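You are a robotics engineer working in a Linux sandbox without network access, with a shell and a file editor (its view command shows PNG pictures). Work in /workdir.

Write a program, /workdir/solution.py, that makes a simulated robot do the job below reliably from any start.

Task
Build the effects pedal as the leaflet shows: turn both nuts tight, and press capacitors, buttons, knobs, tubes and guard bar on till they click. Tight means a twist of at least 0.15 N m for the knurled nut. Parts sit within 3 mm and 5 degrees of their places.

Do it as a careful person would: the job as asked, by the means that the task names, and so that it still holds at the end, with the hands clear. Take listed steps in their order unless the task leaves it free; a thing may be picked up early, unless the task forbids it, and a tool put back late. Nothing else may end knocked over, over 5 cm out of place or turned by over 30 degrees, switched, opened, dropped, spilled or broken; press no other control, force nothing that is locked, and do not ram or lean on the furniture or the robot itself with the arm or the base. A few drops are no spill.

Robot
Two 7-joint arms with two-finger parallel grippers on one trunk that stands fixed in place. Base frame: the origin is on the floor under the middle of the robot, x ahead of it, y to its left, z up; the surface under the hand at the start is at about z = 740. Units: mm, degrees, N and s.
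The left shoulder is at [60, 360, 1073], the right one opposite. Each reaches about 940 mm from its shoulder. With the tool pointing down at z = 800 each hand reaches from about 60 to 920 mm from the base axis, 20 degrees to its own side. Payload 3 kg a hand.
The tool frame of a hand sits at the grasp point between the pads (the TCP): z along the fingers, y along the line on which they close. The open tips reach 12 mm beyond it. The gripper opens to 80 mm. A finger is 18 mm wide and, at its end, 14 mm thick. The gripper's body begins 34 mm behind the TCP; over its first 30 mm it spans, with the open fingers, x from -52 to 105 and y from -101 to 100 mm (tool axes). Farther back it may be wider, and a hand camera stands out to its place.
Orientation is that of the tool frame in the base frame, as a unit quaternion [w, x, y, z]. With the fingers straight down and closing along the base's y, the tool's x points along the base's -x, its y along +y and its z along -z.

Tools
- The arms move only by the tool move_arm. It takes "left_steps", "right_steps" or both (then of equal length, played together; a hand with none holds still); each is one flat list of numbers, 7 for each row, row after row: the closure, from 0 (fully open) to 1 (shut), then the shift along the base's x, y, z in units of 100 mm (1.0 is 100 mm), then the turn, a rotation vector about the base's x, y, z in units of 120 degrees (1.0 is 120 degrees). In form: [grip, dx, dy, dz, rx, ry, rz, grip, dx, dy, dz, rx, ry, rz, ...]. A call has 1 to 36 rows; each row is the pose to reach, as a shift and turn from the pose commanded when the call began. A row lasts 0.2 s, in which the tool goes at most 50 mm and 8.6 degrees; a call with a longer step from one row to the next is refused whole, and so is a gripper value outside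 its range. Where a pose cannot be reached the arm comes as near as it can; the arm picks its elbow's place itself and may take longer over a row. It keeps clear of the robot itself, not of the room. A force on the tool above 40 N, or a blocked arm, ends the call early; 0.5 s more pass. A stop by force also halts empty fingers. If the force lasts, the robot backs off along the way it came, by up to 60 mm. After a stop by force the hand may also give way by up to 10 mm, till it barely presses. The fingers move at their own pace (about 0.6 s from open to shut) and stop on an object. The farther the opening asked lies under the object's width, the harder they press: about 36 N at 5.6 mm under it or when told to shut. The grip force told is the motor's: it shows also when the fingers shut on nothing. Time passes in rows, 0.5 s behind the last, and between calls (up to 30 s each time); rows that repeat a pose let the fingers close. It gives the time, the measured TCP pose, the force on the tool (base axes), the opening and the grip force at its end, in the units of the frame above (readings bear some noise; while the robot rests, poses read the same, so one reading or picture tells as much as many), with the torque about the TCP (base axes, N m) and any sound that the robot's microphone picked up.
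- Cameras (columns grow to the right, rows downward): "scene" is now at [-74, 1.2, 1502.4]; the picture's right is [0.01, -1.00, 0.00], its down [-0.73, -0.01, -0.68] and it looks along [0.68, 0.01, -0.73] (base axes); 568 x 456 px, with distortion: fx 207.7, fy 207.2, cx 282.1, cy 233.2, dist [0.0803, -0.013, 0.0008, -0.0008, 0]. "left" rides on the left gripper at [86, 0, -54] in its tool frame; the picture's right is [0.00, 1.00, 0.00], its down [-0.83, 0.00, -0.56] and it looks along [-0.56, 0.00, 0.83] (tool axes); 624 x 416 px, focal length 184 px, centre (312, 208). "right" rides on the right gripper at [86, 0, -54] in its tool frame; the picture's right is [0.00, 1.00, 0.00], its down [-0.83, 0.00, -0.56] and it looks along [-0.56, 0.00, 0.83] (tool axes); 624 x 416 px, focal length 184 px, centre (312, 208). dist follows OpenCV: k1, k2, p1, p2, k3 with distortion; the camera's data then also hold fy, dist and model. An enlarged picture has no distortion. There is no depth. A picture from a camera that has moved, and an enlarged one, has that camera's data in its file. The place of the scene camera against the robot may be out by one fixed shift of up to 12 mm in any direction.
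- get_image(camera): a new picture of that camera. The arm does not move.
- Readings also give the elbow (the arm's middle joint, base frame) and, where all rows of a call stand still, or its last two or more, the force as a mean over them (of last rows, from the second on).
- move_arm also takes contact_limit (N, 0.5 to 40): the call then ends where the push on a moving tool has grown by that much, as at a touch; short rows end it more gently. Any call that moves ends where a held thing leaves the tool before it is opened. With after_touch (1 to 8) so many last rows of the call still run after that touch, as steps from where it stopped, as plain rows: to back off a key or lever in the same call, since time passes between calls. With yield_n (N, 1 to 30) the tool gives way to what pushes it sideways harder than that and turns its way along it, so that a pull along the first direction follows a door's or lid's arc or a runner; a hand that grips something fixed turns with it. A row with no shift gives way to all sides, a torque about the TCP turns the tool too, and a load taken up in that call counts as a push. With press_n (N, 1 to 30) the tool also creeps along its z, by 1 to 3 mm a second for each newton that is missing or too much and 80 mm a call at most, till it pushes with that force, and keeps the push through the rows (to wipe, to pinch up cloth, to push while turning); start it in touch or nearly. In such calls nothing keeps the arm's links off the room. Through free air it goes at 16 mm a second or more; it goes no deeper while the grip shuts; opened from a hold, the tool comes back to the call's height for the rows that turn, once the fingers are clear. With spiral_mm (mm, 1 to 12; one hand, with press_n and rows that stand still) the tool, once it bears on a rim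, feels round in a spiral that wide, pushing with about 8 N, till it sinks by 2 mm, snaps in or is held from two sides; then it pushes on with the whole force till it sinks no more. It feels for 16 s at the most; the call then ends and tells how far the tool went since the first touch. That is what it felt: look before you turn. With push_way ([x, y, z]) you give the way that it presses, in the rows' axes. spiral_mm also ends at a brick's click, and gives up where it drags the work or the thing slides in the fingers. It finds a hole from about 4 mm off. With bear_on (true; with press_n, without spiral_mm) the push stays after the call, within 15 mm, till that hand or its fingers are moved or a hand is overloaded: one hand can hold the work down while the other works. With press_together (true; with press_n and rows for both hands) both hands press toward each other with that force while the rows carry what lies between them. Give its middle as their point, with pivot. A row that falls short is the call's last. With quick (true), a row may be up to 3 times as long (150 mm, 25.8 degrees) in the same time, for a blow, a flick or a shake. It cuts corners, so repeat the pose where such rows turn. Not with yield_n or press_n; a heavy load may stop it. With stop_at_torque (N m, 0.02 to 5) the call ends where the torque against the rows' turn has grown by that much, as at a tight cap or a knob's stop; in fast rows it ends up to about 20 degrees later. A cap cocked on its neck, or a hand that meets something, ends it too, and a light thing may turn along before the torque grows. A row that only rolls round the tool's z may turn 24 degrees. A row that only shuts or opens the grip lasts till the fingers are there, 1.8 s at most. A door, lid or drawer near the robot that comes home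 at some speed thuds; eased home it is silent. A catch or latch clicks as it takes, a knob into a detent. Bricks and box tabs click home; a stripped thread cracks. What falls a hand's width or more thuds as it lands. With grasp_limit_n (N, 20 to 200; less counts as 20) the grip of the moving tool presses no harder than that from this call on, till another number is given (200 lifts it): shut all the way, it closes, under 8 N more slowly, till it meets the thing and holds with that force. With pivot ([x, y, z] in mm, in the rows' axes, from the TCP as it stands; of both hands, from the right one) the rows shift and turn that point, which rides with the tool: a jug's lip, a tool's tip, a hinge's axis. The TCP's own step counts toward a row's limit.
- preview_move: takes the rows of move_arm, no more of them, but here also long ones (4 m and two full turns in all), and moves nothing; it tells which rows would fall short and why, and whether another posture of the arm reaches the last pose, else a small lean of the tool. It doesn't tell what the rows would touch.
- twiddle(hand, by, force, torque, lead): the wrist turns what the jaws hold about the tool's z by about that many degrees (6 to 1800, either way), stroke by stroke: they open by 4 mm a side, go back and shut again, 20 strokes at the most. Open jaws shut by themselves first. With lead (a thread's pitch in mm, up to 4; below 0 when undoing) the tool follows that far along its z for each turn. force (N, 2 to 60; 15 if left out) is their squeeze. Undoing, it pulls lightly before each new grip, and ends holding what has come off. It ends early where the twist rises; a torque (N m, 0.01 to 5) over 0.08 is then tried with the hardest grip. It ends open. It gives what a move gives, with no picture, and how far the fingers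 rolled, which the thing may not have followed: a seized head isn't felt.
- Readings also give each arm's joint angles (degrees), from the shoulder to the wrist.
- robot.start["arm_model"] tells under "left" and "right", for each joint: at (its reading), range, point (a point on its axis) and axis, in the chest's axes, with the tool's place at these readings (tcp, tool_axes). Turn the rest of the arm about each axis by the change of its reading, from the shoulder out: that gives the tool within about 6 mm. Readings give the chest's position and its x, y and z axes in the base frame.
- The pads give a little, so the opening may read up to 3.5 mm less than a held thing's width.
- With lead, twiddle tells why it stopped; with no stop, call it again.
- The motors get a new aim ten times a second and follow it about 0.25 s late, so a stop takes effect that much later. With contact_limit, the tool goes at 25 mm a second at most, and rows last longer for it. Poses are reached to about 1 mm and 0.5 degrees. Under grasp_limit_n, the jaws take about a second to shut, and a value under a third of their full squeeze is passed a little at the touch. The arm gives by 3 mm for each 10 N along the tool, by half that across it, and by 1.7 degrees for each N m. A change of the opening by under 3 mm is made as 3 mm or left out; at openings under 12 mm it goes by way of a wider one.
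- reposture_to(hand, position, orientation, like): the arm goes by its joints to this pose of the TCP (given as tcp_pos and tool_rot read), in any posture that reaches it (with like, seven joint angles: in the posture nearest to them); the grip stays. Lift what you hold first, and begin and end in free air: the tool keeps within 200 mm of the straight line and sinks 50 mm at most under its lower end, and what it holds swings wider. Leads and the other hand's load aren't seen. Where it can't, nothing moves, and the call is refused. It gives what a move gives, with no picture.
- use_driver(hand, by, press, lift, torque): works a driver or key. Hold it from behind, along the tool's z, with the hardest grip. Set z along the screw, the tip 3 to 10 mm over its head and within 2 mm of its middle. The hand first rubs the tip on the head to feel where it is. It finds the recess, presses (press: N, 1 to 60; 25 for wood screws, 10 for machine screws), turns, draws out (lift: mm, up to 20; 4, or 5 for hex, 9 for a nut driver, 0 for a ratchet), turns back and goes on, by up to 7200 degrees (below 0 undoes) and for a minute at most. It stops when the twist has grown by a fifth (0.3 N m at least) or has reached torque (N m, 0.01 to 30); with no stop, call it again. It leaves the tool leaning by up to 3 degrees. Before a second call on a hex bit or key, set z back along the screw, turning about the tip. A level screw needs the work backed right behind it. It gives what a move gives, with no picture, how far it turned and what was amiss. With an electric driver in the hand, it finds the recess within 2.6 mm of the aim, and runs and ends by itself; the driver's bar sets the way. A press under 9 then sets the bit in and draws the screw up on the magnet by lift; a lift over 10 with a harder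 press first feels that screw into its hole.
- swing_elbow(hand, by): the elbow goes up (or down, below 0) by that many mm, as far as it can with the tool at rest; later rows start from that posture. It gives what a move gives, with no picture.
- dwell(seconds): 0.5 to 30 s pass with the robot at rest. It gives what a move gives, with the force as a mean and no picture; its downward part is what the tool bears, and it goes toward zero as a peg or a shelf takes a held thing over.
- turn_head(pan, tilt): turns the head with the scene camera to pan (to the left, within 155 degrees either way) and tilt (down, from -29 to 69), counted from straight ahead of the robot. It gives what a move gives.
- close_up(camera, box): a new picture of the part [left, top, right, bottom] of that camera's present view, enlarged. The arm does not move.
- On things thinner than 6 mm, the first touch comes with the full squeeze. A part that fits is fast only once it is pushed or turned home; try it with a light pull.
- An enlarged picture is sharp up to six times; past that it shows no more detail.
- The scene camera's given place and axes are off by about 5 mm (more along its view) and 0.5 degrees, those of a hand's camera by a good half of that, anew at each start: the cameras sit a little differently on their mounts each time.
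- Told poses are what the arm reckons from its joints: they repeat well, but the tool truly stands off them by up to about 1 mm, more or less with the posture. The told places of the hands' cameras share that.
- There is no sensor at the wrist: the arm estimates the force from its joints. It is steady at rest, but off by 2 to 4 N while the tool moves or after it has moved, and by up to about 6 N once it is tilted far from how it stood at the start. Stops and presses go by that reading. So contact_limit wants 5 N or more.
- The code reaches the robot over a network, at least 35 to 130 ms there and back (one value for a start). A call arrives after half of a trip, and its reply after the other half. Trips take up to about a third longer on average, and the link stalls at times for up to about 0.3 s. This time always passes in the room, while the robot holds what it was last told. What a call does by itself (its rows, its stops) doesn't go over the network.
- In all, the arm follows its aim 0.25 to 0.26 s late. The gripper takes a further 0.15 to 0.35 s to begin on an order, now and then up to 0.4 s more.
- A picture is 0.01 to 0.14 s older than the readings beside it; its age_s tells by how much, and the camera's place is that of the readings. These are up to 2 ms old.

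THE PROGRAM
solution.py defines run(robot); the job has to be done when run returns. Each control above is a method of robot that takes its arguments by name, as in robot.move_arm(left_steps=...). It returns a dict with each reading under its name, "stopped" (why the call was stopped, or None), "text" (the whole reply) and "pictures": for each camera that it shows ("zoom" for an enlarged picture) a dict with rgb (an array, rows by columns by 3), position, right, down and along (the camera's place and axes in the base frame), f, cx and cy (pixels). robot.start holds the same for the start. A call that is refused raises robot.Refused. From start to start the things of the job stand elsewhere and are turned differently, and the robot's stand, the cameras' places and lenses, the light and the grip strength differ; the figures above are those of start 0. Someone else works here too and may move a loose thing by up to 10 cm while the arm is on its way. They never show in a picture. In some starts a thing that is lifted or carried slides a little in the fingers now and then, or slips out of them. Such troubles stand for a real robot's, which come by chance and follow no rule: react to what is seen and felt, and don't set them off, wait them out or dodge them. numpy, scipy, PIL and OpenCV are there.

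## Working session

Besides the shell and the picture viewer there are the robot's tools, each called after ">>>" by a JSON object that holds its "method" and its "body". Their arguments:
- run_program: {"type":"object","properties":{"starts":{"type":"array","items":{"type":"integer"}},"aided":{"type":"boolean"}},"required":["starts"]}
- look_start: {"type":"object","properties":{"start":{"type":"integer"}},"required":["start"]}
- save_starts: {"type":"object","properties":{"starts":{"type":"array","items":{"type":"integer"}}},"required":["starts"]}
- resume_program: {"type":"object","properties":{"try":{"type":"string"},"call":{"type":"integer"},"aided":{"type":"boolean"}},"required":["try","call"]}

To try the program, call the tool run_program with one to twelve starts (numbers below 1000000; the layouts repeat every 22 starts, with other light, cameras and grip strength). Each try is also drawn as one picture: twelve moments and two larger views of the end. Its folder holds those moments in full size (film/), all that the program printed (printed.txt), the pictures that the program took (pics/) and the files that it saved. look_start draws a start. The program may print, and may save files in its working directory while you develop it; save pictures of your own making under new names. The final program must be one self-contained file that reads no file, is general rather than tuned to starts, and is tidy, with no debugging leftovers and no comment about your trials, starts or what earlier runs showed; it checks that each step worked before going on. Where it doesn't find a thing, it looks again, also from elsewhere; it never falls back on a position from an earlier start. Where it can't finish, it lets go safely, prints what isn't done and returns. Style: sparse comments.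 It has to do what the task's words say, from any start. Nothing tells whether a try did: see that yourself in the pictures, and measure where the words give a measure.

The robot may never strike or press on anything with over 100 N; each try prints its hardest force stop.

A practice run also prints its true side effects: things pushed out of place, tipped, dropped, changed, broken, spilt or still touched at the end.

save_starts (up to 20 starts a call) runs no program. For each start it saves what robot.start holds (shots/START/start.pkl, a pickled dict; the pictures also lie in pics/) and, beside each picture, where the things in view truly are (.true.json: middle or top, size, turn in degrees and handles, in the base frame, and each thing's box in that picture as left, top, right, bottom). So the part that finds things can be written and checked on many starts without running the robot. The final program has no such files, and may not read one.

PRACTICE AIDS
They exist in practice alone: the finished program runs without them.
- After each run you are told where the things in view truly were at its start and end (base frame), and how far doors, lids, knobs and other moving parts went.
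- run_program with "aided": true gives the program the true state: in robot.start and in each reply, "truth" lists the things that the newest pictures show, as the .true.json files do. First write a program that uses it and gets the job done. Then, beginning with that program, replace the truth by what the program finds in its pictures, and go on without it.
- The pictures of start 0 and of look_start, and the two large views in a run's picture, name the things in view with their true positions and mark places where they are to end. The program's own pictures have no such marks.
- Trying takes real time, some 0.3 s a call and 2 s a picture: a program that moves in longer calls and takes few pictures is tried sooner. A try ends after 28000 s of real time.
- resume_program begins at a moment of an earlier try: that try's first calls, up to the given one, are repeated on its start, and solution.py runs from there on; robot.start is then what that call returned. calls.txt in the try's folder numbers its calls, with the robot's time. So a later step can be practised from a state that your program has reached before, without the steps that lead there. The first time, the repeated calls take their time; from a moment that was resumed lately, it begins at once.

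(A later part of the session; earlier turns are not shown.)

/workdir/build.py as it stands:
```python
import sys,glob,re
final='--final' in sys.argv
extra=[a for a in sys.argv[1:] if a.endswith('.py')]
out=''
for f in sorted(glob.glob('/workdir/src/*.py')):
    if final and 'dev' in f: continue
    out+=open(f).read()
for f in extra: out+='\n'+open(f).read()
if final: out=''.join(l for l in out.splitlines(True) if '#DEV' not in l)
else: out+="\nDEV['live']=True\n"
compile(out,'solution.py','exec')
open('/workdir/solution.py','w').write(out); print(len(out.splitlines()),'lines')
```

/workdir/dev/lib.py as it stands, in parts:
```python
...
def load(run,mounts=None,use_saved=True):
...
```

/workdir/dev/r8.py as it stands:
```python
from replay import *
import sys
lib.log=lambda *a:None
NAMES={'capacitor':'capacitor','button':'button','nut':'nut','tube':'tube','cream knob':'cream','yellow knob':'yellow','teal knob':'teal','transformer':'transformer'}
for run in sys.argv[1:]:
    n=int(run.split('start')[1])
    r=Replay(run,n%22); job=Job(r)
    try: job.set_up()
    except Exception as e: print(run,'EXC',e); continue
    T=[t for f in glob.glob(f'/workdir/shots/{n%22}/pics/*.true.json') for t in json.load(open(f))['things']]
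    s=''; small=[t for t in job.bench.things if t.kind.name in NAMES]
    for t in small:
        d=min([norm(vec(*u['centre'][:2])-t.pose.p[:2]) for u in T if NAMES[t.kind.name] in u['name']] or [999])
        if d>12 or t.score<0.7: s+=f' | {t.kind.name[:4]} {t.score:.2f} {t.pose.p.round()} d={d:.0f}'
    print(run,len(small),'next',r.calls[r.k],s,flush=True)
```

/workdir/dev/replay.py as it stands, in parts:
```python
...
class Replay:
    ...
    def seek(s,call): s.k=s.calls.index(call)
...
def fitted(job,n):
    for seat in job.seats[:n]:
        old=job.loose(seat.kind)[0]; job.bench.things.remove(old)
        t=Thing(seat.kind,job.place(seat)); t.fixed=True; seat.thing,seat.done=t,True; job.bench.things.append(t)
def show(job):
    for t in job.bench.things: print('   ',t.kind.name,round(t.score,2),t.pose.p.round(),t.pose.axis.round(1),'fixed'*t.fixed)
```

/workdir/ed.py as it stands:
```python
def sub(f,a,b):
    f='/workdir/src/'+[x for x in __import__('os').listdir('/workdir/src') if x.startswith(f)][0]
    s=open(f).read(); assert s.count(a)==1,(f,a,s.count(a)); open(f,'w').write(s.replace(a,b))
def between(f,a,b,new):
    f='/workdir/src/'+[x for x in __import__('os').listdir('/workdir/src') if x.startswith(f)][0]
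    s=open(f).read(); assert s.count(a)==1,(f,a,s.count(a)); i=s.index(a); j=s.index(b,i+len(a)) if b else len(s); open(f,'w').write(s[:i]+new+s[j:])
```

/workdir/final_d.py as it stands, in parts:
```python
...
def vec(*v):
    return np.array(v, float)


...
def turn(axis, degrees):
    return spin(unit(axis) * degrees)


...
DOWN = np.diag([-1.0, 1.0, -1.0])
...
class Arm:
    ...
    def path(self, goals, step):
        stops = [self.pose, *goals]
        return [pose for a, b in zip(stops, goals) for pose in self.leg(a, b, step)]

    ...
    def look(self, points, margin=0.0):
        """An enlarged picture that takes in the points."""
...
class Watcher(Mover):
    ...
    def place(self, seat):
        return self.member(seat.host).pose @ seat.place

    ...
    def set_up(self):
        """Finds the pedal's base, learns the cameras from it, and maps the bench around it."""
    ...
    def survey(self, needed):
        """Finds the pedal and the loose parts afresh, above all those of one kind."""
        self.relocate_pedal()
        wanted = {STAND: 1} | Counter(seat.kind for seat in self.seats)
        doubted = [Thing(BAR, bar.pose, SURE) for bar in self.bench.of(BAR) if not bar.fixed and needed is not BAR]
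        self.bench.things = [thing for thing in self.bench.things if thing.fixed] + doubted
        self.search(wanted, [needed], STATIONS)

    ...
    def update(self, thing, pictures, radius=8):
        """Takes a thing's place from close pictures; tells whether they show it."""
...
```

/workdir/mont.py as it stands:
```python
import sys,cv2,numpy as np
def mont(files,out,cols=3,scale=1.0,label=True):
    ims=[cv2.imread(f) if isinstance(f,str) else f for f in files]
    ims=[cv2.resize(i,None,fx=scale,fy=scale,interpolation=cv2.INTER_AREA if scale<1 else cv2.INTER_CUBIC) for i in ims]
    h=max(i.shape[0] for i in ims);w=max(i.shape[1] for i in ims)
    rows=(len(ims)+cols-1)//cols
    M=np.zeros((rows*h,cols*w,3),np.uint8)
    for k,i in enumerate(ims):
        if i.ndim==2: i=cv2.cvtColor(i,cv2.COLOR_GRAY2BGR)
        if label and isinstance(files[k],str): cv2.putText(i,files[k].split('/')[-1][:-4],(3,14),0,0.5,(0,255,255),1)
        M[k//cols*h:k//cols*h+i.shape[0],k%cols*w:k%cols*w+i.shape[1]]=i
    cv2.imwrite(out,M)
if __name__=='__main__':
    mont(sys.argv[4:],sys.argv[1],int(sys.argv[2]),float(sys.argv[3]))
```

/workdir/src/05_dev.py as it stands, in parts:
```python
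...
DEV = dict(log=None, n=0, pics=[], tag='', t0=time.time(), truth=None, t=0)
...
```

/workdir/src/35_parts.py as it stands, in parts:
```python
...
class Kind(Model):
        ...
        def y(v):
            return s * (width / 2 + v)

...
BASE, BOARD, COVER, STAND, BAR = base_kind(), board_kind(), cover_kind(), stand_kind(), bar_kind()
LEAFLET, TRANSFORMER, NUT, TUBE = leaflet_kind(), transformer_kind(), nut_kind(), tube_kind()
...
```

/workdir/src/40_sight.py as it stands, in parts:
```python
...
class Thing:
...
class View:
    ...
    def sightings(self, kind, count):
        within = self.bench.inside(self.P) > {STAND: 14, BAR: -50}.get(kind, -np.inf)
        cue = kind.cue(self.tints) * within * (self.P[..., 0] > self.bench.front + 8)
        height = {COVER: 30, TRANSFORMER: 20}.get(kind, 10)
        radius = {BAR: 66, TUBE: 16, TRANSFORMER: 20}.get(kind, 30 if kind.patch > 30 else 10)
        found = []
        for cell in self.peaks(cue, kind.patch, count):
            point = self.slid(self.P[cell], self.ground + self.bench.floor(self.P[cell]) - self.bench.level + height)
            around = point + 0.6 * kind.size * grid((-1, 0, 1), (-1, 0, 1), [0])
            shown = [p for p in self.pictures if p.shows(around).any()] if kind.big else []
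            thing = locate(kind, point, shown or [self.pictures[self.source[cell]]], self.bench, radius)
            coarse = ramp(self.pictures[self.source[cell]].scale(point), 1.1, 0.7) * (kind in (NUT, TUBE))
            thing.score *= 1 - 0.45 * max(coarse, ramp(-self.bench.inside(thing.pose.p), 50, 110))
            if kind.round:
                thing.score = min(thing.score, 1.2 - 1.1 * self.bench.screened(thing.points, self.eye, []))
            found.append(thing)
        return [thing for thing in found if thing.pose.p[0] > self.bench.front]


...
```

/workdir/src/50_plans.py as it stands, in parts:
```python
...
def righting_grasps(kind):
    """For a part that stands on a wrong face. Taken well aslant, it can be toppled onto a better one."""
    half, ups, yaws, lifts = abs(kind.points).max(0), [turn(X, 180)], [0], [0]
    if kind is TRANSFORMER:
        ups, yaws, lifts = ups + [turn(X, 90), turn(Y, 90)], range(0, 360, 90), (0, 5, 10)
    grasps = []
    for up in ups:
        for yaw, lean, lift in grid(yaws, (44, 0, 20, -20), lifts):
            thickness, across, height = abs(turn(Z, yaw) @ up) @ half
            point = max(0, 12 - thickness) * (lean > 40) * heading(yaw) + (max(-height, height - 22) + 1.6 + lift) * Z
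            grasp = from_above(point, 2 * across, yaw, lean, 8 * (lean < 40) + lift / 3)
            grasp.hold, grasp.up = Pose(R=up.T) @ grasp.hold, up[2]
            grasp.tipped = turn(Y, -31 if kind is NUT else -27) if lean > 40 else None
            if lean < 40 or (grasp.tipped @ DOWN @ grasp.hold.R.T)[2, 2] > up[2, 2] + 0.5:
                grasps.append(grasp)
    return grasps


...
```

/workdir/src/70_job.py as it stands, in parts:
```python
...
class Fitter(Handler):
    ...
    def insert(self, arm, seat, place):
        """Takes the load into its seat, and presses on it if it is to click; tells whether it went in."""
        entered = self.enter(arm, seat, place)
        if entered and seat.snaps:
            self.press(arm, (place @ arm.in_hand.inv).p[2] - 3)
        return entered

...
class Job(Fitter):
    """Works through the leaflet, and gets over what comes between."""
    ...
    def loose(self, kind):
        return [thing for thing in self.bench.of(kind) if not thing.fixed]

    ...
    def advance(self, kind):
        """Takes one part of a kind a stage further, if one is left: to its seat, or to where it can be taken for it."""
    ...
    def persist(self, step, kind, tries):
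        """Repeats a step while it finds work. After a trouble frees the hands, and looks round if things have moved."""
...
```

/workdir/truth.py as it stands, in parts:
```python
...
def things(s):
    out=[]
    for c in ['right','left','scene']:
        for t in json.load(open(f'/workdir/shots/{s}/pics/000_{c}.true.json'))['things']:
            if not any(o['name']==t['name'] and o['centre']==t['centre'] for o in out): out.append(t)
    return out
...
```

```bash
cd /workdir; cat > /tmp/e.py <<'EOF'
from ed import *
sub('50','''    half, ups, yaws, lifts = abs(kind.points).max(0), [turn(X, 180)], [0], [0]
    if kind is TRANSFORMER:
        ups, yaws, lifts = ups + [turn(X, 90), turn(Y, 90)], range(0, 360, 90), (0, 5, 10)
''','''    if kind.round:
        half, ups, yaws, lifts = vec(kind.radius, kind.radius, kind.half), [turn(X, 180)], [0], [0]
    else:
        half, ups, yaws, lifts = kind.solids[0].hi, [turn(X, 180), turn(X, 90), turn(Y, 90)], range(0, 360, 90), (0, 5, 10)
''')
EOF
PYTHONPATH=/workdir python /tmp/e.py; python build.py; cat dev/lib.py; nproc; cat > /tmp/c.py <<'EOF'
import sys; sys.path.insert(0,'/workdir')
import numpy as np, final_d as A, solution as B
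for k in ('CAPACITOR','NUT','BUTTON','TUBE','CREAM_KNOB','TRANSFORMER'):
    a,b=A.righting_grasps(getattr(A,k)),B.righting_grasps(getattr(B,k))
    print(k,len(a),len(b), len(a)==len(b) and max(abs(x.hold.p-y.hold.p).max()+abs(x.hold.R-y.hold.R).max()+abs(x.width-y.width)+abs(x.cost-y.cost) for x,y in zip(a,b)))
for g in B.righting_grasps(B.TRANSFORMER):
    if g.tipped is not None: print(g.up.round(), g.width, g.cost, (g.tipped@B.DOWN@g.hold.R.T)[2].round(2))
EOF
python /tmp/c.py
```

```text
2634 lines
import sys,glob,pickle,os,importlib,types
sys.path.insert(0,'/workdir'); sys.path.insert(0,'/workdir/dev')
from mont import mont
for _f in sorted(glob.glob('/workdir/src/*.py')): exec(compile(open(_f).read(),_f,'exec'))
np.set_printoptions(precision=2,suppress=True,linewidth=170)
def bgr(pic,g=0.7): return np.ascontiguousarray((255*(pic.rgb[...,::-1]/255.)**g).astype(np.uint8))
def overlay(pic,model,pose,im=None,col=None,up=1):
    im=bgr(pic) if im is None else im
    t=Trace(pic,model,pose)
    if len(t.P)==0: return im
    t.match(2); m=t.misses(pose)
    for uv,w,e in zip(t.uv,t.weight,m):
        cv2.circle(im,(int(round(uv[0]*4)),int(round(uv[1]*4))),4,col or ((0,255,0) if w>0.5 and abs(e)<1.5 else (255,0,255)),-1,cv2.LINE_AA,2)
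    return im
def crop(im,uv,w,h,z=1):
    M=np.array([[z,0,w/2-z*uv[0]],[0,z,h/2-z*uv[1]]],float); return cv2.warpAffine(im,M,(w,h),flags=cv2.INTER_LINEAR)
def orthop(pic,O,ex,ey,ru,rv,res=0.2,grid=10):
    u=np.arange(ru[0],ru[1],res); v=np.arange(rv[1],rv[0],-res)
    P=np.array(O,float)+u[None,:,None]*np.array(ex,float)+v[:,None,None]*np.array(ey,float)
    im=cv2.remap(bgr(pic),pic.project(P).astype(np.float32),None,cv2.INTER_CUBIC)
    o=im.copy()
    for g in range(int(np.ceil(ru[0]/grid))*grid,int(ru[1])+1,grid):
        x=int(round((g-ru[0])/res)); cv2.line(o,(x,0),(x,im.shape[0]),(0,255,0),1); cv2.putText(im,str(g),(x+2,10),0,0.35,(0,255,255))
    for g in range(int(np.ceil(rv[0]/grid))*grid,int(rv[1])+1,grid):
        y=int(round((rv[1]-g)/res)); cv2.line(o,(0,y),(im.shape[1],y),(0,255,0),1); cv2.putText(im,str(g),(1,y-2),0,0.35,(0,255,255))
    return cv2.addWeighted(im,0.75,o,0.25,0)
def fitdims(dims,items,mounts,reaches=(4,2.5,1.5,1,0.6,0.5),fixed=()):
    """items: list of (pose,[pics]); fits dims, poses, mounts"""
    keys=[k for k in dims if k not in fixed]; dims=dict(dims); poses=[i[1] for i in items]
    nm=len(mounts); d0=dict(dims); base=[m.error for m in mounts]
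    x=np.zeros(len(keys)+6*len(items)+6*nm)
    def un(x):
        d=dict(d0); d.update({k:d0[k]+v for k,v in zip(keys,x)}); o=len(keys)
        return d,[p.nudged(x[o+6*i:o+6*i+6]) for i,p in enumerate(poses)],[b.nudged(x[o+6*len(items)+6*i:][:6]) for i,b in enumerate(base)]
    for reach in reaches:
        d,ps,ms=un(x)
        for m,e in zip(mounts,ms): m.error=e
        tr=[]
        for i,(make,_,pics,_) in enumerate(items):
            for p in pics:
                mod=make(d); t=Trace(p,mod,ps[i])
                if len(t.P)<4: continue
                t.match(max(2,round(reach*p.scale(ps[i].p))))
                eye=ps[i].inv@p.camera.p; E=np.concatenate(mod.edges(eye))[:,0]
                from scipy.spatial import cKDTree
                idx=cKDTree(E).query(t.P)[1]; D=[]
                for k in keys:
                    for h in (1e-3,-1e-3):
                        dd=dict(d); dd[k]+=h; E2=np.concatenate(make(dd).edges(eye))[:,0]
                        if E2.shape==E.shape: D.append((E2-E)[idx]/h); break
                    else: D.append(0*t.P)
                tr.append((i,t,t.P.copy(),np.array(D).reshape(len(keys),len(t.P),3)))
        x0=x.copy()
        def mis(x):
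            _,ps,ms=un(x); out=[]
            for i,t,P,D in tr:
                t.P=P+np.tensordot((x-x0)[:len(keys)],D,1)
                e=ms[mounts.index(t.picture.mount)] if t.picture.mount in mounts else t.picture.mount.error
                out.append(t.misses(ps[i],t.picture.told@e))
            return np.concatenate(out)
        w=np.concatenate([t.weight for _,t,_,_ in tr])
        x=solve(mis,w,[max(1,reaches[0]/2)]*len(keys)+[v for i in items for v in i[3]]+[3,3,3,.3,.3,.3]*nm,x,max(1,reach*1.2))
        r=mis(x); print('reach',reach,'q',np.mean(w/(1+(r/1.5)**4)).round(2),end='; ')
    d,ps,ms=un(x)
    for m,e in zip(mounts,ms): m.error=e
    print(); print({k:round(float(v),2) for k,v in d.items()})
    for p,i in zip(ps,items):
        if i[3][0]>.01: print('pose',p.p,rotvec(p.R))
    for m in mounts: print('mount',m.error.p,rotvec(m.error.R))
    return d,ps
import json
class FakeArm:
    def __init__(s,n): s.name=n
KINDS={k.name:k for k in (BASE,BOARD,COVER,STAND,BAR,LEAFLET,TRANSFORMER,NUT,TUBE,CAPACITOR,BUTTON,CREAM_KNOB,YELLOW_KNOB,TEAL_KNOB)}
def load(run,mounts=None,use_saved=True):
    if not run.startswith('/'): run='/workdir/runs/'+run.replace('/','_start')
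    idx=pickle.load(open(run+'/index.pkl','rb')); files=sorted(glob.glob(run+'/pics/*_zoom.png'),key=lambda f:int(os.path.basename(f).split('_')[0]))
    class L:
        def __len__(s): return min(len(idx),len(files))
        def __getitem__(s,i):
            e=idx[i]; d=json.load(open(files[i][:-4]+'.json')); d['rgb']=cv2.imread(files[i])[...,::-1]; tool=Pose(*e['tool'])
            if 'cam' in e: m=Mount(Pose(*e['cam'])); m.cast=e['cast']
            else: m=Mount(tool.inv@Pose(d['position'],Rotation.from_matrix(np.array([d['right'],d['down'],d['along']]).T).as_matrix())@Pose(*e['mount']))
            p=Picture(d,m,tool,[(Pose(*a),hand_solids(w)) for a,w in e['arms']]); p.tag=e['tag']; p.hand=e['hand']; p.truth=e['truth']; p.id=i; p.e=e
            k=0 if e['hand']=='left' else 1; p.width_mm=e['arms'][k][1]
            p.load=e.get('loads',[0,0])[k]; p.load=p.load and (KINDS[p.load[0]],Pose(*p.load[1:]))
            return p
        def tagged(s,t,hand=None): return [s[i] for i in range(len(s)) if idx[i]['tag'].startswith(t) and hand in(None,idx[i]['hand'])]
    l=L(); l.idx=idx; return l
def bench_of(pic):
    e=pic.e; base=[t for t in e['things'] if t[0]=='base'][0]; b=Bench(vec(*base[1][:2],e['level'])); b.mat=Pose(b.middle+vec(-20,0,0)); b.half=vec(169,348.5); b.bare=b.inside(b.cells)>4
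    for n,p,R,f in e['things']: t=Thing(KINDS[n],Pose(p,R)); t.pose=t.pose.shifted(40*Z*(n=='guard bar' and R[2,2]>.9 and not f and p[2]<e['level']+10)); t.fixed=f; b.things.append(t)
    return b
DATA=[0,1,2,3,8,9,10,13,17,18]
def true_things(s):
    import truth; return truth.things(s%22)
def true_base(s): return np.array([t['centre'] for t in true_things(s) if 'base' in t['name']][0])-[0,0,34]
2
CAPACITOR 4 4 8.483524993607716e-11
NUT 4 4 6.912515004842135e-11
BUTTON 4 4 8.326317413320794e-11
TUBE 4 4 2.0203216877234809e-10
CREAM_KNOB 4 4 8.326495049004734e-11
TRANSFORMER 32 126 False
[ 0.  0. -1.] 40.00000000007541 4.4 [ 0.95  0.   -0.33]
[ 0.  0. -1.] 40.00000000007541 6.066666666666667 [ 0.95  0.   -0.33]
[ 0.  0. -1.] 40.00000000007541 7.733333333333334 [ 0.95  0.   -0.33]
[ 0.  0. -1.] 30.00000000006284 4.4 [ 0.   -0.95 -0.33]
[ 0.  0. -1.] 30.00000000006284 6.066666666666667 [ 0.   -0.95 -0.33]
[ 0.  0. -1.] 30.00000000006284 7.733333333333334 [ 0.   -0.95 -0.33]
[ 0.  0. -1.] 40.00000000016967 4.4 [-0.95 -0.   -0.33]
[ 0.  0. -1.] 40.00000000016967 6.066666666666667 [-0.95 -0.   -0.33]
[ 0.  0. -1.] 40.00000000016967 7.733333333333334 [-0.95 -0.   -0.33]
[ 0.  0. -1.] 30.000000000188514 4.4 [-0.    0.95 -0.33]
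[ 0.  0. -1.] 30.000000000188514 6.066666666666667 [-0.    0.95 -0.33]
[ 0.  0. -1.] 30.000000000188514 7.733333333333334 [-0.    0.95 -0.33]
[0. 1. 0.] 30.000000000113108 4.4 [-0.    0.33  0.95]
[0. 1. 0.] 30.000000000113108 6.066666666666667 [-0.    0.33  0.95]
[0. 1. 0.] 30.000000000113108 7.733333333333334 [-0.    0.33  0.95]
[-1.  0.  0.] 40.0 4.4 [-0.33  0.    0.95]
[-1.  0.  0.] 40.0 6.066666666666667 [-0.33  0.    0.95]
[-1.  0.  0.] 40.0 7.733333333333334 [-0.33  0.    0.95]
```

```bash
cd /workdir; grep -v '^  \.' runs/037_start137/printed.txt | head -40; sed -n 70,180p runs/037_start137/calls.txt | cut -c1-150 | awk '{print}' | head -120; ls dev | tr '\n' ' '
```

```text
Setback: the transformer slipped out of the right hand.
Setback: the transformer slipped out of the right hand.
Setback: the transformer is not where it was seen.
Setback: the transformer is not where it was seen.
Setback: the transformer is not where it was seen.
Setback: the transformer is not where it was seen.
Setback: the transformer is not where it was seen.
Setback: the transformer is not where it was seen.
Setback: the transformer is not where it was seen.
Setback: the transformer is not where it was seen.
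Setback: the transformer is not where it was seen.
Setback: the transformer is not where it was seen.
Setback: the transformer is not where it was seen.
Stopped: the transformer could not be fitted.
Not done: transformer, capacitor, capacitor, cover, nut, nut, button, button, cream knob, yellow knob, teal knob, tube, tube, guard bar
70 126.0 s move_arm
71 128.2 s move_arm
72 128.2 s close_up
73 132.4 s move_arm
74 136.8 s move_arm
75 136.9 s close_up
76 140.3 s move_arm
77 140.4 s close_up
78 141.4 s move_arm
79 142.6 s move_arm
80 143.6 s move_arm
81 144.6 s move_arm
82 146.4 s move_arm
83 147.9 s move_arm
84 149.3 s move_arm
85 150.4 s move_arm
86 153.9 s move_arm
87 154.0 s close_up
88 157.8 s move_arm
89 160.9 s move_arm
90 161.0 s close_up
91 161.1 s close_up
92 161.1 s close_up
93 161.2 s close_up
94 164.5 s move_arm
95 167.3 s move_arm
96 167.3 s close_up
97 167.4 s close_up
98 167.5 s close_up
99 167.6 s close_up
100 175.9 s move_arm
101 176.0 s close_up
102 179.4 s move_arm
103 179.5 s close_up
104 180.5 s move_arm
105 181.7 s move_arm
106 182.7 s move_arm
107 183.7 s move_arm
108 185.3 s move_arm
109 186.8 s move_arm
110 188.2 s move_arm
111 189.8 s move_arm
112 191.1 s move_arm
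113 194.3 s move_arm
114 194.4 s close_up
115 198.3 s move_arm
116 201.3 s move_arm
117 201.3 s close_up
118 201.4 s close_up
119 201.5 s close_up
120 201.6 s close_up
121 204.8 s move_arm
122 207.6 s move_arm
123 207.7 s close_up
124 207.8 s close_up
125 207.8 s close_up
126 207.9 s close_up
127 216.4 s move_arm
128 219.4 s move_arm
129 219.5 s close_up
130 219.5 s close_up
131 219.6 s close_up
132 219.7 s close_up
133 223.0 s move_arm
134 225.9 s move_arm
135 226.0 s close_up
136 226.1 s close_up
137 226.2 s close_up
138 226.2 s close_up
139 229.6 s move_arm
140 229.6 s close_up
141 234.2 s move_arm
142 237.6 s move_arm
143 237.7 s close_up
144 242.3 s move_arm
145 245.7 s move_arm
146 245.8 s close_up
147 250.5 s move_arm
148 250.6 s close_up
149 256.8 s move_arm
150 258.4 s move_arm
151 261.8 s move_arm
152 261.9 s close_up
153 261.9 s close_up
154 262.0 s close_up
155 262.1 s close_up
156 265.8 s move_arm
157 269.0 s move_arm
158 269.1 s close_up
159 269.1 s close_up
160 269.2 s close_up
161 269.3 s close_up
162 273.9 s move_arm
163 276.4 s move_arm
164 276.5 s close_up
165 276.5 s close_up
166 276.6 s close_up
167 276.7 s close_up
168 279.4 s move_arm
169 281.8 s move_arm
170 281.9 s close_up
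171 282.0 s close_up
172 282.0 s close_up
173 282.2 s close_up
174 285.8 s move_arm
175 285.9 s close_up
176 288.0 s move_arm
177 288.1 s close_up
178 291.9 s move_arm
179 294.9 s move_arm
180 294.9 s close_up
b1.py b10.py b11.py b2.py b3.py b4.py b5.py b6.py b7.py b8.py b9.py c1.py c2.py c3.py c4.py c5.py c6.py c7.py chk1.py e1.py e2.py e3.py f1.py f2.py f3.py f4.py h1.py h2.py h3.py ho.py ins.py j7.py j7b.py k1.py k2.py k3.py k4.py lib.py lshow.py m1.py m2.py m3.py m4.py meas.py mini.py mounts.pkl mshow.py n1.py n2.py p1.py p2.py p3.py p4.py p5.py pshow.py r1.py r10.py r11.py r12.py r2.py r3.py r4.py r5.py r6.py r7.py r8.py r9.py replay.py s1.py s2.py s3.py s4.py s5.py sc.py sc2.py scan.py show.py t.py t1.py t2.py t5.py t6.py t7.py t8.py t9.py tb.py tb2.py tm.py tm2.py tu1.py tu2.py tu3.py tu4.py v1.py v2.py v3.py v4.py x1.py x_bar.py x_flip.py x_lie.py x_lie2.py x_nut_resume.py x_weak.py 
```

```bash
cd /workdir/dev; cat r12.py; cat x_nut_resume.py; cat > r13.py <<'EOF'
from replay import *
import time
r=Replay('037_start137',5); job=Job(r)
L=lib.log; lib.log=lambda *a:None
job.set_up(); fitted(job,1); lib.log=L
r.seek(114)
# put the hands where they were
t=time.process_time()
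try:
    job.survey(TRANSFORMER)
except Exception as e: print('EXC',repr(e))
print('time',time.process_time()-t,'next',r.calls[r.k])
show(job)
th=job.loose(TRANSFORMER)
if th:
    th=th[0]
    r.seek(175); 
    pic=job.arms[0].look(th.points) if json.load(open(r.fs[r.k][:-3]+'json')).get('camera','')=='left' else None
    print(json.load(open(r.fs[r.k][:-3]+'json')))
pickle.dump((job.bench.middle,),open('/tmp/x.pkl','wb'))
EOF
OMP_NUM_THREADS=1 python r13.py 2>&1 | cut -c1-400
```

```text
from lib import *
data=pickle.load(open('/tmp/bars.pkl','rb'))
shifts=level_shifts(7,0.25)
def score(p,ih,mode):
    pose=p.tool@ih; eye=pose.inv@p.camera.p; c=vec(0,58*np.sign(eye[1]),-29)
    ring=rim(1,0,ANY,n=48)[:,0]
    ring=ring[~hidden(c+4.9*ring,eye,BAR.solids[:3],0)]
    def at(r): return pose@(c+shifts[:,None]+r*ring)
    if mode==0:
        def g(r): return ramp(p.tint(at(r))[...,0],0.55,0.25)
        return (g(4.8)-g(6.2)/2-g(3.2)/2).mean(1)
    def g(r): return p.sample(p.project(at(r)),p.greyness)[...,0]/100
    if mode==1: return (g(4.8)-g(6.3)/2-g(3.2)/2).mean(1)
    if mode==2: return ((g(4.4)+g(5.1))/2-g(6.3)/3-g(3.2)*2/3).mean(1)
for (f,i),(_,j) in zip(data[::2],data[1::2]):
    L=load('/workdir/runs/'+f[f.index('02'):]); p=L[j]; ih=p.load[1]; s=f'{f[f.index("02"):]:12s}'
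    for mode in (0,1,2):
        sc=score(p,ih,mode); b=shifts[sc.argmax()]; second=sc[np.linalg.norm(shifts-b,axis=1)>1.5].max()
        s+=f' | {b[0]:5.2f} {b[1]:5.2f} q{sc.max():.2f}/{second:.2f}'
    t=[t for t in p.truth if 'guard' in t['name']][0]; pose=p.tool@ih
    print(s,'true',(pose.inv@t['centre']+9*Z).round(1),t['tilt'])
import numpy as np
def run(robot):
    def show():
        r = robot.close_up(camera="right", box=[200, 150, 424, 300])
        T = r.get("truth") or []
        return [t['yaw'] for t in T if ('nut' in t['name'] and t['centre'][2] > 790) or 'base' in t['name']]
    r = robot.twiddle(hand="right", lead=1, by=100, force=3)
    r = robot.move_arm(right_steps=[v for k in range(1, 7) for v in (0.55, 0, 0, 0, 0, 0, 15 * k / 120)])
    print(show())
    r = robot.move_arm(right_steps=[1, 0, 0, 0, 0, 0, 0] * 4)
    for k, d in enumerate([-4] * 3 + [-2] * 28 + [2] * 22):
        r = robot.move_arm(right_steps=[1, 0, 0, 0, 0, 0, d / 120] * 4)
        print(r['right_joint angles'][6], r['right_moment'][2], r['right_width'], *[int(v) for v in show()], *[l for l in r['text'].split('\n') if 'heard' in l], '|', end=' ')
pedal [114] 0.84 1.0 [ 0.3 -0.8 -0.4 -0.   0.  -0. ] z -0.37
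stock guard 0.58 [ 788. -240.  793.]
stock guard 1.00 [ 788. -240.  793.] trans 0.90 [769. -95. 768.] cover 0.98 [739. 237. 751.] tube 1.13 [ 682. -172.  760.] tube 1.08 [ 584. -120.  760.] butto 1.00 [836. -63. 757.] butto 1.00 [525. -79. 757.] capac 0.99 [579. 137. 757.] teal  0.81 [575. -19. 758.] capac 0.81 [550.  27. 757.] yello 0.76 [ 752. -262.  758.] cream 0.97 [ 625. -200.  760.] nut 0.97 [686. 125. 755.] nut 0.96 [590. -74.
time 12.872941830999999 next 129
    base 0.96 [705. -10. 750.] [0. 0. 1.] fixed
    leaflet 0.93 [ 905. -125.  741.] [0. 0. 1.] fixed
    stand 0.85 [ 788. -240.  750.] [ 0. -0.  1.] fixed
    obstacle 1.0 [ 575. -287.  750.] [0. 0. 1.] fixed
    obstacle 1.0 [ 639. -287.  750.] [0. 0. 1.] fixed
    circuit board 1.0 [731. -10. 768.] [0. 0. 1.] fixed
    guard bar 1.0 [ 788. -240.  793.] [ 0. -0.  1.] 
    transformer 0.9 [769. -95. 768.] [-0.   0.8 -0.6] 
    cover 0.98 [739. 237. 751.] [ 0. -0.  1.] 
    tube 1.13 [ 682. -172.  760.] [-0.7 -0.7  0. ] 
    tube 1.08 [ 584. -120.  760.] [-1.   0.1 -0. ] 
    button 1.0 [836. -63. 757.] [ 0. -0.  1.] 
    button 1.0 [525. -79. 757.] [0. 0. 1.] 
    capacitor 0.99 [579. 137. 757.] [0.7 0.7 0. ] 
    teal knob 0.81 [575. -19. 758.] [0. 0. 1.] 
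    capacitor 0.81 [550.  27. 757.] [ 0.9  0.5 -0. ] 
    yellow knob 0.76 [ 752. -262.  758.] [-0.  0.  1.] 
    cream knob 0.97 [ 625. -200.  760.] [-0.2  1.  -0. ] 
    nut 0.97 [686. 125. 755.] [ 0. -0.  1.] 
    nut 0.96 [590. -74. 755.] [-0. -0.  1.] 
{'position': [733.6, -183.6, 888.4], 'right': [-0.8639, 0.5037, 0.004], 'down': [0.4173, 0.7112, 0.5658], 'along': [0.2822, 0.4904, -0.8246], 'f': 547.2, 'cx': 303.1, 'cy': 222.9, 'age_s': 0.118}
```

```bash
cd /workdir; cat dev/x_bar.py; echo ------; cat dev/x_flip.py; echo -----; cat x_cover.py; echo ----; cat build.py; cat src/30_arms.py
```

```text
def work(self):
    self.persist(self.set_up, None, 3)
    for kind in (COVER, BAR):
        if not self.persist(lambda: self.advance(kind), kind, 4):
            raise Stuck(kind.name)
Job.work = work
------
def work(self):
    self.persist(self.set_up, None, 3)
    self.persist(lambda: self.advance(COVER), COVER, 4)
    nut = max(self.loose(NUT), key=lambda t: t.score)
    for other in self.loose(NUT):
        if other is not nut: other.setbacks = 20
    nut.pose, nut.felt = flipped(nut.pose), True
    self.persist(lambda: not any(s.done for s in self.seats if s.kind is NUT) and self.advance(NUT), NUT, 9)
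Job.work = work
def tighten(self, arm, p):
    log('WOULD TIGHTEN', arm.pose.p - p)
    return True
Fitter.tighten = tighten
-----


def run(robot):
    DEV['live'] = True
    job = Job(robot)
    DEV['job'] = job
    job.persist(job.set_up, None, 3)
    rng = np.random.default_rng(int(abs(job.base.pose.p[0] * 100)))
    def shift():
        cover = job.current = job.bench.of(COVER)[0]
        job.inspect(cover)
        at = cover.pose @ vec(*[(-72, -85), (-72, 0), (0, -90), (-72, 60)][rng.integers(4)], 7)
        berth = job.bench.with_things([*job.bench.things, obstacle(Post(40, (-10, 10)), Pose(at), 42)])
        was = cover.pose.p
        print('carried', job.carry(cover, bench=berth), (cover.pose.p - was).round(), job.bench.inside(cover.points).min().round())
    job.persist(shift, COVER, 3)
    try:
        for kind, count in list(Counter(seat.kind for seat in job.seats).items())[:4]:
            if kind in (BOARD, COVER):
                job.persist(job.clear_around, kind, 10)
            print(kind.name, job.persist(lambda: job.advance(kind), kind, 6 + 7 * count))
    except Stuck as e:
        print('stuck', e)
    job.persist(job.withdraw, None, 6)
----
import sys,glob,re
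final='--final' in sys.argv
extra=[a for a in sys.argv[1:] if a.endswith('.py')]
out=''
for f in sorted(glob.glob('/workdir/src/*.py')):
    if final and 'dev' in f: continue
    out+=open(f).read()
for f in extra: out+='\n'+open(f).read()
if final: out=''.join(l for l in out.splitlines(True) if '#DEV' not in l)
else: out+="\nDEV['live']=True\n"
compile(out,'solution.py','exec')
open('/workdir/solution.py','w').write(out); print(len(out.splitlines()),'lines')


# ---------------------------------------------------------------- the arms

DOWN = np.diag([-1.0, 1.0, -1.0])
TIP, PAD, FINGER = 12.1, 8.75, 14.1
EYE = vec(85.7, 0, -53.8)


class Trouble(Exception):
    """Something went otherwise than planned."""


class Lost(Trouble):
    """Things are no longer where they were seen."""


class Stuck(Exception):
    """The job can't be finished."""


def downward(yaw):
    return turn(Z, yaw) @ DOWN


def hand_solids(width):
    steps = ((0, FINGER, -6.4, TIP), (8, 20, -15, -6.4), (9, 26, -34, -15))
    fingers = [Box((-PAD, PAD), (s * (width / 2 + a), s * (width / 2 + b)), (lo, hi))
               for s in (-1, 1) for a, b, lo, hi in steps]
    return fingers + [Box((-12, 12), (-101, 101), (-50, -34)), Box((-20, 20), (-101, 101), (-110, -50))]


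def wrist_solids():
    return [Box((-52, 0), (-18, 18), (-90, -42)), Box((70, 106), (-13, 13), (-88, -44)), Post(48, (-135, -110)),
            Post(88, (-260, -135))]


@cache
def finger_points(width):
    levels = ((TIP, 4.5, 0, FINGER), (10.8, 7.4, 0, FINGER), (7.5, PAD, 0, FINGER), (3, PAD, 0, FINGER),
              (-2, PAD, 0, FINGER), (-7, PAD, 0, 15), (-14, 10, 12, 20), (-22, 11, 10, 26), (-29, 11, 10, 26))
    return vec(*[(u * x, s * (width / 2 + y), z) for z, x, a, b in levels for s in (-1, 1)
                 for u in (-1, -0.35, 0.35, 1) for y in np.linspace(a, b, 4)])


def body_points():
    levels = ((11, -34, 88), (14, -46, 100), (16, -56, 101), (18, -66, 101), (20, -78, 101), (22, -89, 101), (23, -100, 101))
    P = [(s * x, y, z) for x, z, end in levels for s in (-1, 1) for y in np.linspace(-end, end, 19)]
    P += [(0, y, -34) for y in np.linspace(-88, 88, 19)] + [(0, s * end, z) for _, z, end in levels for s in (-1, 1)]
    P += list(grid((-28, -40, -52), (-18, -6, 6, 18), (-42, -58, -74, -90)))
    camera = ((88, -44), (79, -51), (70, -58), (97, -58), (84, -66), (106, -72), (60, -72), (48, -77), (36, -82))
    P += [(x, y, z) for x, z in camera for y in (-13, 0, 13)]
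    P += [r * heading(a) + z * Z for r, z in ((48, -110), (88, -135), (60, -200)) for a in range(0, 360, 15)]
    return vec(*P)


BODY = body_points()


class Arm:
    def __init__(self, rig, name):
        self.rig, self.robot, self.name = rig, rig.robot, name
        self.side = 1 if name == "left" else -1
        start = self.robot.start
        chest = Pose(start["chest position"], np.array(start["chest axes"]).T)
        self.shoulder = chest @ start["arm_model"][name]["point"][0]
        self.lens = start["pictures"][name]
        axes = Rotation.from_matrix(vec(*(self.lens[key] for key in ("right", "down", "along"))).T)
        self.mount = Mount(self.pose.inv @ Pose(self.lens["position"], axes.as_matrix()))
        self.opening, self.squeeze, self.parked = 80.0, 200, False
        self.load = self.grasp = self.in_hand = self.origin = None
        self.failures, self.balks = [], 0

    def reading(self, key):
        return self.rig.state[f"{self.name}_{key}"]

    @property
    def pose(self):
        w, x, y, z = self.reading("tool_rot")
        return Pose(self.reading("tcp_pos"), Rotation.from_quat([x, y, z, w]).as_matrix())

    @property
    def width(self):
        return float(self.reading("width"))

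    @property
    def force(self):
        return np.array(self.reading("contact_force"), float)

    @property
    def wound(self):
        """How far the last joint is from the middle of its range, counted like a yaw."""
        return self.side * (self.reading("joint angles")[6] + 45)

    def azimuth(self, p):
        return bearing(p - self.shoulder)

    def wrist(self, pose):
        """The tool's lean, its yaw, and how far that yaw is from the middle of the last joint's range."""
        tilt, azimuth = swing(-Z, pose.axis), self.azimuth(pose.p - 207 * pose.axis)
        lean, bias = rotvec(tilt), 0.2 * self.wound
        middle = azimuth - 45 * self.side - 0.9 * lean @ heading(azimuth)
        off = wrap(bearing(-(tilt.T @ pose.R)[:, 0]) - middle - bias) + bias
        return lean, middle + off, off

    def slack(self, pose):
        """How much further the arm could stretch, in mm."""
        d = pose.p - 207 * pose.axis - self.shoulder
        along = d @ pose.axis
        return 719 - np.hypot(along, norm(d - along * pose.axis) - 88)

    def strain(self, pose):
        """How awkward the pose is for the arm; infinite if it is out of reach."""
        if pose.axis[2] > -0.5 or not 4 < (slack := self.slack(pose)) < 500:
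            return np.inf
        twist, across = abs(self.wrist(pose)[2]), -self.side * pose.p[1]
        if twist > 142 or across > 320:
            return np.inf
        return float(3 * ramp(slack, 35, 0) + 3 * ramp(slack, 450, 500) + twist / 150 + 3 * ramp(twist, 110, 142)
                     + 6 * ramp(across, 60, 320) + 3 * (1 + pose.axis[2]))

    def dread(self, pose):
        """A cost for each time that the arm has failed at much the same pose."""
        return 5 * sum(norm(gap[:3]) < 15 and norm(gap[3:]) < 14 for gap in map(pose.gap, self.failures))

    def between(self, a, b, shares):
        (lean0, yaw0, _), (lean1, yaw1, _) = self.wrist(a), self.wrist(b)
        return [Pose(a.p + s * (b.p - a.p), spin(lean0 + s * (lean1 - lean0)) @ downward(yaw0 + s * (yaw1 - yaw0)))
                for s in shares]

    def leg(self, a, b, step):
        (lean0, yaw0, _), (lean1, yaw1, _) = self.wrist(a), self.wrist(b)
        n = max(norm(b.p - a.p) / step, (norm(lean1 - lean0) + 1.1 * abs(yaw1 - yaw0)) / 8)
        pace = np.ones(int(np.ceil(n + 1e-6)))
        if n > 2 and step > 10:
            pace = np.r_[0.5, pace[1:], 0.5]
        return self.between(a, b, np.cumsum(pace) / pace.sum())

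    def rows(self, poses):
        start = self.pose
        return [float(v) for pose in poses for v in (1 - self.opening / 80, *(start.gap(pose) / np.repeat([100, 120], 3)))]

    def play(self, poses, **options):
        self.parked = False
        reply = self.rig.call("move_arm", **{self.name + "_steps": self.rows(poses)}, **options)
        for arm in self.rig.arms:
            if arm.load and (arm.width < 0.7 * arm.grasp.least or arm is self and "left the tool" in reply["text"]):
                name, arm.load = arm.load.kind.name, None
                raise Lost(f"the {name} slipped out of the {arm.name} hand")
        return reply

    def path(self, goals, step):
        stops = [self.pose, *goals]
        return [pose for a, b in zip(stops, goals) for pose in self.leg(a, b, step)]

    def move(self, *goals, step=45, **options):
        """Goes through the goals; tells whether it got to the last one unstopped."""
        path = self.path(goals, step)
        while path:
            n = 1
            while n < min(35, len(path)) and norm(self.pose.gap(path[n])[3:]) < 160:
                n += 1
            rows, path = path[:n], path[n:]
            reply = self.play(rows + rows[-1:], **options)
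            miss = self.pose.gap(rows[-1])
            if reply["stopped"] or norm(miss[:3]) > 4 or norm(miss[3:]) > 1.5:
                return False
        return True

    def approach(self, goal, way=-Z, stages=(5, 2, 0)):
        """Nears a goal along one way in stages, each of which works off what the joints' friction has left."""
        for short in stages:
            self.move(goal.shifted(-short * way), step=20)

    @property
    def twisted(self):
        return abs(self.reading("joint angles")[2]) > 70

    def untwist(self):
        """Brings the elbow back up over the line from the shoulder to the hand."""
        like = [-self.side * self.azimuth(self.pose.p), 5, 0, 130, 0, 50, 0]
        try:
            self.rig.call("reposture_to", hand=self.name, position=list(self.reading("tcp_pos")),
                          orientation=list(self.reading("tool_rot")), like=like)
        except Trouble:
            self.rig.call("swing_elbow", hand=self.name, by=150)

    def roll(self, p, off):
        """Turns the tool, upright at a point, to a place in the last joint's range."""
        _, yaw, before = self.wrist(self.pose)
        self.move(Pose(p, downward(yaw - before + off)))

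    def grip(self, opening, squeeze=200):
        self.opening = float(np.clip(opening, 0, 80))
        options = {"grasp_limit_n": squeeze} if squeeze != self.squeeze else {}
        self.squeeze = squeeze
        self.play([self.pose] * 3, **options)
        return self.width

    def look(self, points, margin=0.0):
        """An enlarged picture that takes in the points."""
        height, width = self.lens["rgb"].shape[:2]
        v = (self.pose @ self.mount.pose).inv @ np.reshape(points, (-1, 3))
        depth = np.maximum(v[:, 2:], 30)
        uv = vec(self.lens["cx"], self.lens["cy"]) + self.lens["f"] * v[:, :2] / depth
        pad = self.lens["f"] * margin / depth * np.linalg.norm(v, axis=1, keepdims=True) / depth
        lo, hi, full = (uv - pad).min(0), (uv + pad).max(0), vec(width, height)
        size = full * np.clip(((hi - lo) / full).max(), 1 / 6, 1)
        corner = np.clip((lo + hi - size) / 2, 0, full - size)
        reply = self.rig.call("close_up", camera=self.name, box=[int(round(v)) for v in (*corner, *(corner + size))])
        blinds = [(arm.pose, hand_solids(arm.width)) for arm in self.rig.arms]
        picture = Picture(reply["pictures"]["zoom"], self.mount, self.pose, blinds)
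        note_picture(picture, self)  #DEV
        return picture


class Rig:
    def __init__(self, robot):
        self.robot, self.state, self.heard = robot, dict(robot.start), ""
        self.arms = self.left, self.right = Arm(self, "left"), Arm(self, "right")

    def other(self, arm):
        return self.right if arm is self.left else self.left

    def call(self, tool, **arguments):
        try:
            reply = getattr(self.robot, tool)(**arguments)
        except self.robot.Refused as refusal:
            raise Trouble(f"{tool} was refused: {refusal}") from refusal
        self.state.update(reply)
        self.heard += reply["text"]
        note_call(tool, arguments, reply)  #DEV
        return reply
```

```bash
cd /workdir; python - <<'EOF'
import pickle
s=pickle.load(open('shots/5/start.pkl','rb'))
am={h:{'point':[list(map(float,s['arm_model'][h]['point'][0]))]} for h in ('left','right')}
open('dev/x_res.py','w').write(f'''
class Wrapped:
    def __init__(s, robot):
        s._r = robot
        s.start = dict(robot.start)
        s.start.setdefault('arm_model', {am})
        s.start['pictures'] = {{}}
        for h in ('left', 'right'):
            r = robot.get_image(camera=h)
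            s.start['pictures'][h] = r['pictures'][h]
            s.start.update({{k: v for k, v in r.items() if k != 'pictures'}})
    def __getattr__(s, k): return getattr(s._r, k)
_ts = take_stock
def take_stock(bench, views, wanted):
    job = DEV['job']; seat = job.seats[0]
    if not seat.thing:
        t = Thing(BOARD, job.place(seat)); t.fixed = True; seat.thing, seat.done = t, True; bench.things.append(t)
    _ts(bench, views, wanted)
def work(self):
    self.persist(self.set_up, None, 3)
    self.persist(lambda: self.advance(TRANSFORMER), TRANSFORMER, 13)
Job.work = work
_run = run
def run(robot): _run(Wrapped(robot))
''')
EOF
python build.py dev/x_res.py
cd dev; (ls ../runs | grep -E '^03[357]' | xargs -P 1 -n 6 sh -c 'OMP_NUM_THREADS=1 python r8.py "$@"' _ > /tmp/r8.txt 2>&1 &)
```

```text
2659 lines
```

>>> {"method": "resume_program", "body": {"try": "037_start137", "call": 113, "aided": true}}

```text
start 137: the program ran to its end; ended at 363 s after 97 calls; force stops 0; side effects: none; picture: runs/038_start137/film.png
truly, at the start (base frame, mm): circuit board middle [600.0, 235.0, 778.0], turned -90.0 degrees; transformer middle [767.0, -130.0, 761.0], turned -2.0 degrees; pedal cover middle [740.0, 235.0, 772.0], turned -90.0 degrees; blue capacitor middle [550.0, 26.0, 756.0], turned -59.0 degrees; blue capacitor middle [579.0, 135.0, 756.0], turned -45.0 degrees; knurled nut middle [686.0, 123.0, 754.0], turned -165.0 degrees; knurled nut middle [592.0, -75.0, 754.0], turned -61.0 degrees; foot button middle [835.0, -65.0, 756.0], turned -71.0 degrees; foot button middle [525.0, -80.0, 756.0], turned -178.0 degrees; cream knob middle [625.0, -202.0, 757.0], turned 141.0 degrees; yellow knob middle [755.0, -262.0, 757.0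], turned -70.0 degrees; teal knob middle [816.0, 52.0, 757.0], turned -85.0 degrees; amplifier tube middle [581.0, -121.0, 759.0], turned -93.0 degrees; amplifier tube middle [683.0, -174.0, 759.0], turned -43.0 degrees; guard bar middle [790.0, -240.0, 783.0], turned -90.0 degrees; pedal base middle [705.0, -10.0, 783.0], turned -90.0 degrees
truly, at the end (base frame, mm): circuit board middle [732.0, -9.0, 787.0], turned -90.0 degrees; transformer middle [672.0, -9.0, 772.0], turned -90.0 degrees; pedal cover middle [740.0, 235.0, 772.0], turned -90.0 degrees; blue capacitor middle [550.0, 26.0, 756.0], turned -59.0 degrees; blue capacitor middle [579.0, 135.0, 756.0], turned -45.0 degrees; knurled nut middle [686.0, 123.0, 754.0], turned -165.0 degrees; knurled nut middle [592.0, -75.0, 754.0], turned -61.0 degrees; foot button middle [835.0, -65.0, 756.0], turned -71.0 degrees; foot button middle [525.0, -80.0, 756.0], turned -178.0 degrees; cream knob middle [625.0, -202.0, 757.0], turned 141.0 degrees; yellow knob middle [755.0, -262.0, 757.0], turned -70.0 degrees; teal knob middle [575.0, -20.0, 757.0], turned -101.0 degrees; amplifier tube middle [581.0, -121.0, 759.0], turned -93.0 degrees; amplifier tube middle [683.0, -174.0, 759.0], turned -43.0 degrees; guard bar middle [790.0, -240.0, 783.0], turned -90.0 degrees
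Not done: capacitor, capacitor, cover, nut, nut, button, button, cream knob, yellow knob, teal knob, tube, tube, guard bar
```

```bash
cd /workdir; grep -v '^  \.' runs/038_start137/log.txt | cut -c1-330; cat /tmp/r8.txt
```

```text
find [(np.float64(0.8), array([705.,  -5., 748.])), (np.float64(0.12), array([593., 177., 749.])), (np.float64(0.33), array([705.,  98., 749.])), (np.float64(0.1), array([ 593., -241.,  749.])), (np.float64(0.76), array([697.,  -9., 748.])), (np.float64(0.11), array([587., 221., 749.])), (np.float64(0.32), array([717., -88., 749
pads left 0.99 [-0.1  3.  -0.8  0.2 -0.1 -0.1]
level left 0.78 [704.5  -9.3 750.1] [0.1 0.2 0. ]
pads right 0.99 [-4.4 -1.7 -4.1  0.   0.  -0. ]
level right 0.8 [704.3  -9.1 749.4] [ 0.2 -0.   0. ]
stock guard 1.00 [ 789. -239.  793.] trans 0.88 [771. -94. 767.] cover 0.98 [739. 236. 750.] tube 1.12 [ 683. -171.  760.] tube 1.07 [ 583. -121.  760.] butto 1.00 [525. -80. 757.] butto 1.00 [834. -64. 757.] capac 0.99 [578. 136. 757.] capac 0.83 [549.  26. 757.] teal  0.81 [574. -18. 758.] yello 0.77 [ 754. -261.  758.] nut 0.
see transformer [16] 0.75 [771.3 -94.4 767.2] [ 0.5 -0.  -0.2 -0.7 -1.2 -1.2] tilt 129.1 TRUE d [-0.3 -0.6 -0.2] tilt 128 yaw 0.0
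marks 1 [-0.   0.8 -0.6]
see transformer [16, 17] 0.71 [771.1 -94.7 768. ] [-0.2 -0.3  0.8  1.1  0.2 -0.1] tilt 127.97 TRUE d [-0.1 -0.3 -1. ] tilt 128 yaw 0.0
marks 1 [-0.   0.8 -0.6]
PLAN transformer [771.1 -94.7 768. ] None t 256.5
CARRY transformer ('right', 17.5, np.float64(50.0), 18) to [589.4  70.8 764.7]
see transformer [18] 0.89 [771.1 -93.9 767.3] [ 0.   0.8 -0.7 -2.1 -0.2  0.5] tilt 130.06 TRUE d [-0.1 -1.1 -0.3] tilt 128 yaw 0.0
pick transformer right short -0.0 [-0.  -0.4  0.   0.1 -0.2 -0.1]
load 19 transformer 0.95 0.84 [ 0.1 -0.  -0.3  0.1 -0.3 -0.1] TRUE d [-0.3 -0.3 -1.3] tilt 89 yaw 44.0
see transformer [20] 0.91 [590.3  72.3 764.4] [ 0.6  1.5 -1.1  0.5  0.4 -0.4] tilt 89.95 TRUE d [-0.3 -1.3 -0.4] tilt 90 yaw 45.0
marks 1 [-0.7  0.7  0. ]
PLAN transformer [590.3  72.3 764.4] None t 292.8
CARRY transformer ('right', 5.5, np.float64(50.0), 44) to [589.4  70.8 767.5]
see transformer [21] 0.88 [589.1  73.  764.2] [-1.3  0.7 -0.2  2.   1.8 -0.3] tilt 87.21 TRUE d [ 0.9 -2.  -0.2] tilt 90 yaw 45.0
pick transformer right short 0.48 [-0.9 -0.1 -0.5 -0.1 -0.1  0.5]
load 22 transformer 0.58 0.83 [ 0.1 -0.   0.2 -0.1  0.1  0. ] TRUE d [-0.7 -1.1 -1.6] tilt 22 yaw -45.0
SLID 0.87 0.82 [ 0.  -0.   1.  -0.1  4.2  0.1] TRUE d [-1.  -1.4 -0.9] tilt 22 yaw -45.0
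see transformer [23] 0.95 [585.8  67.5 761.4] [-3.5 -3.1 -0.4  0.1 -0.2 -0.3] tilt 0.27 TRUE d [ 0.2 -0.5 -0.4] tilt 0 yaw -45.0
marks 1 [-0. -0.  1.]
PLAN transformer [585.8  67.5 761.4] ('left', 3.8, 40) t 326.0
see transformer [24] 0.86 [587.   66.3 761.2] [ 1.1 -1.2 -0.1  0.3  0.1  0.6] tilt 0.42 TRUE d [-1.   0.7 -0.2] tilt 0 yaw -45.0
pick transformer left short 0.15 [ 0.1  0.5 -0.2 -0.   0.3 -0.3]
pedal [25] 0.83 0.92 [ 1.2  0.4  0.4  0.  -0.1  0.3] z 0.42
load 26 transformer 0.98 0.69 [-0.1  0.  -0.7  0.   0.1 -0.1] TRUE d [ 0.2  0.1 -1.2] tilt 0 yaw -90.0
load 27 transformer 0.95 0.7 [ 0.2  0.  -0.2  0.  -0.1  0. ] TRUE d [-0.2  0.1 -1.3] tilt 1 yaw -90.0
pedal [25, 28] 0.81 1.62 [-0.1 -0.   0.1  0.   0.  -0. ] z 0.47
member base 0.88 1.52 [-0.2 -0.3 -0.   0.  -0.  -0.2]
lower transformer [ 0.6 -0.3 -0.5] False aim [0. 0.]
pedal [29] 0.79 0.96 [ 0.7  0.  -0.4  0.  -0.  -0.4] z 0.11
member transformer 0.82 1.0 [ 0.3  0.3 -0.3  0.6  0.  -0. ]
DONE transformer TRUE d [ 0.   0.1 -1.3] tilt 0 yaw -90.0 t 358.5
033_start112 12 next 29 
033_start113 12 next 41 
033_start114 12 next 29 
033_start115 12 next 29 
033_start116 12 next 29 
033_start117 12 next 29 
033_start118 12 next 29 
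033_start119 12 next 52 
033_start120 12 next 29 
033_start121 12 next 29 
033_start122 12 next 29 
033_start123 12 next 40 
035_start101 12 next 29 
035_start115 12 next 29 
035_start124 12 next 41 
```

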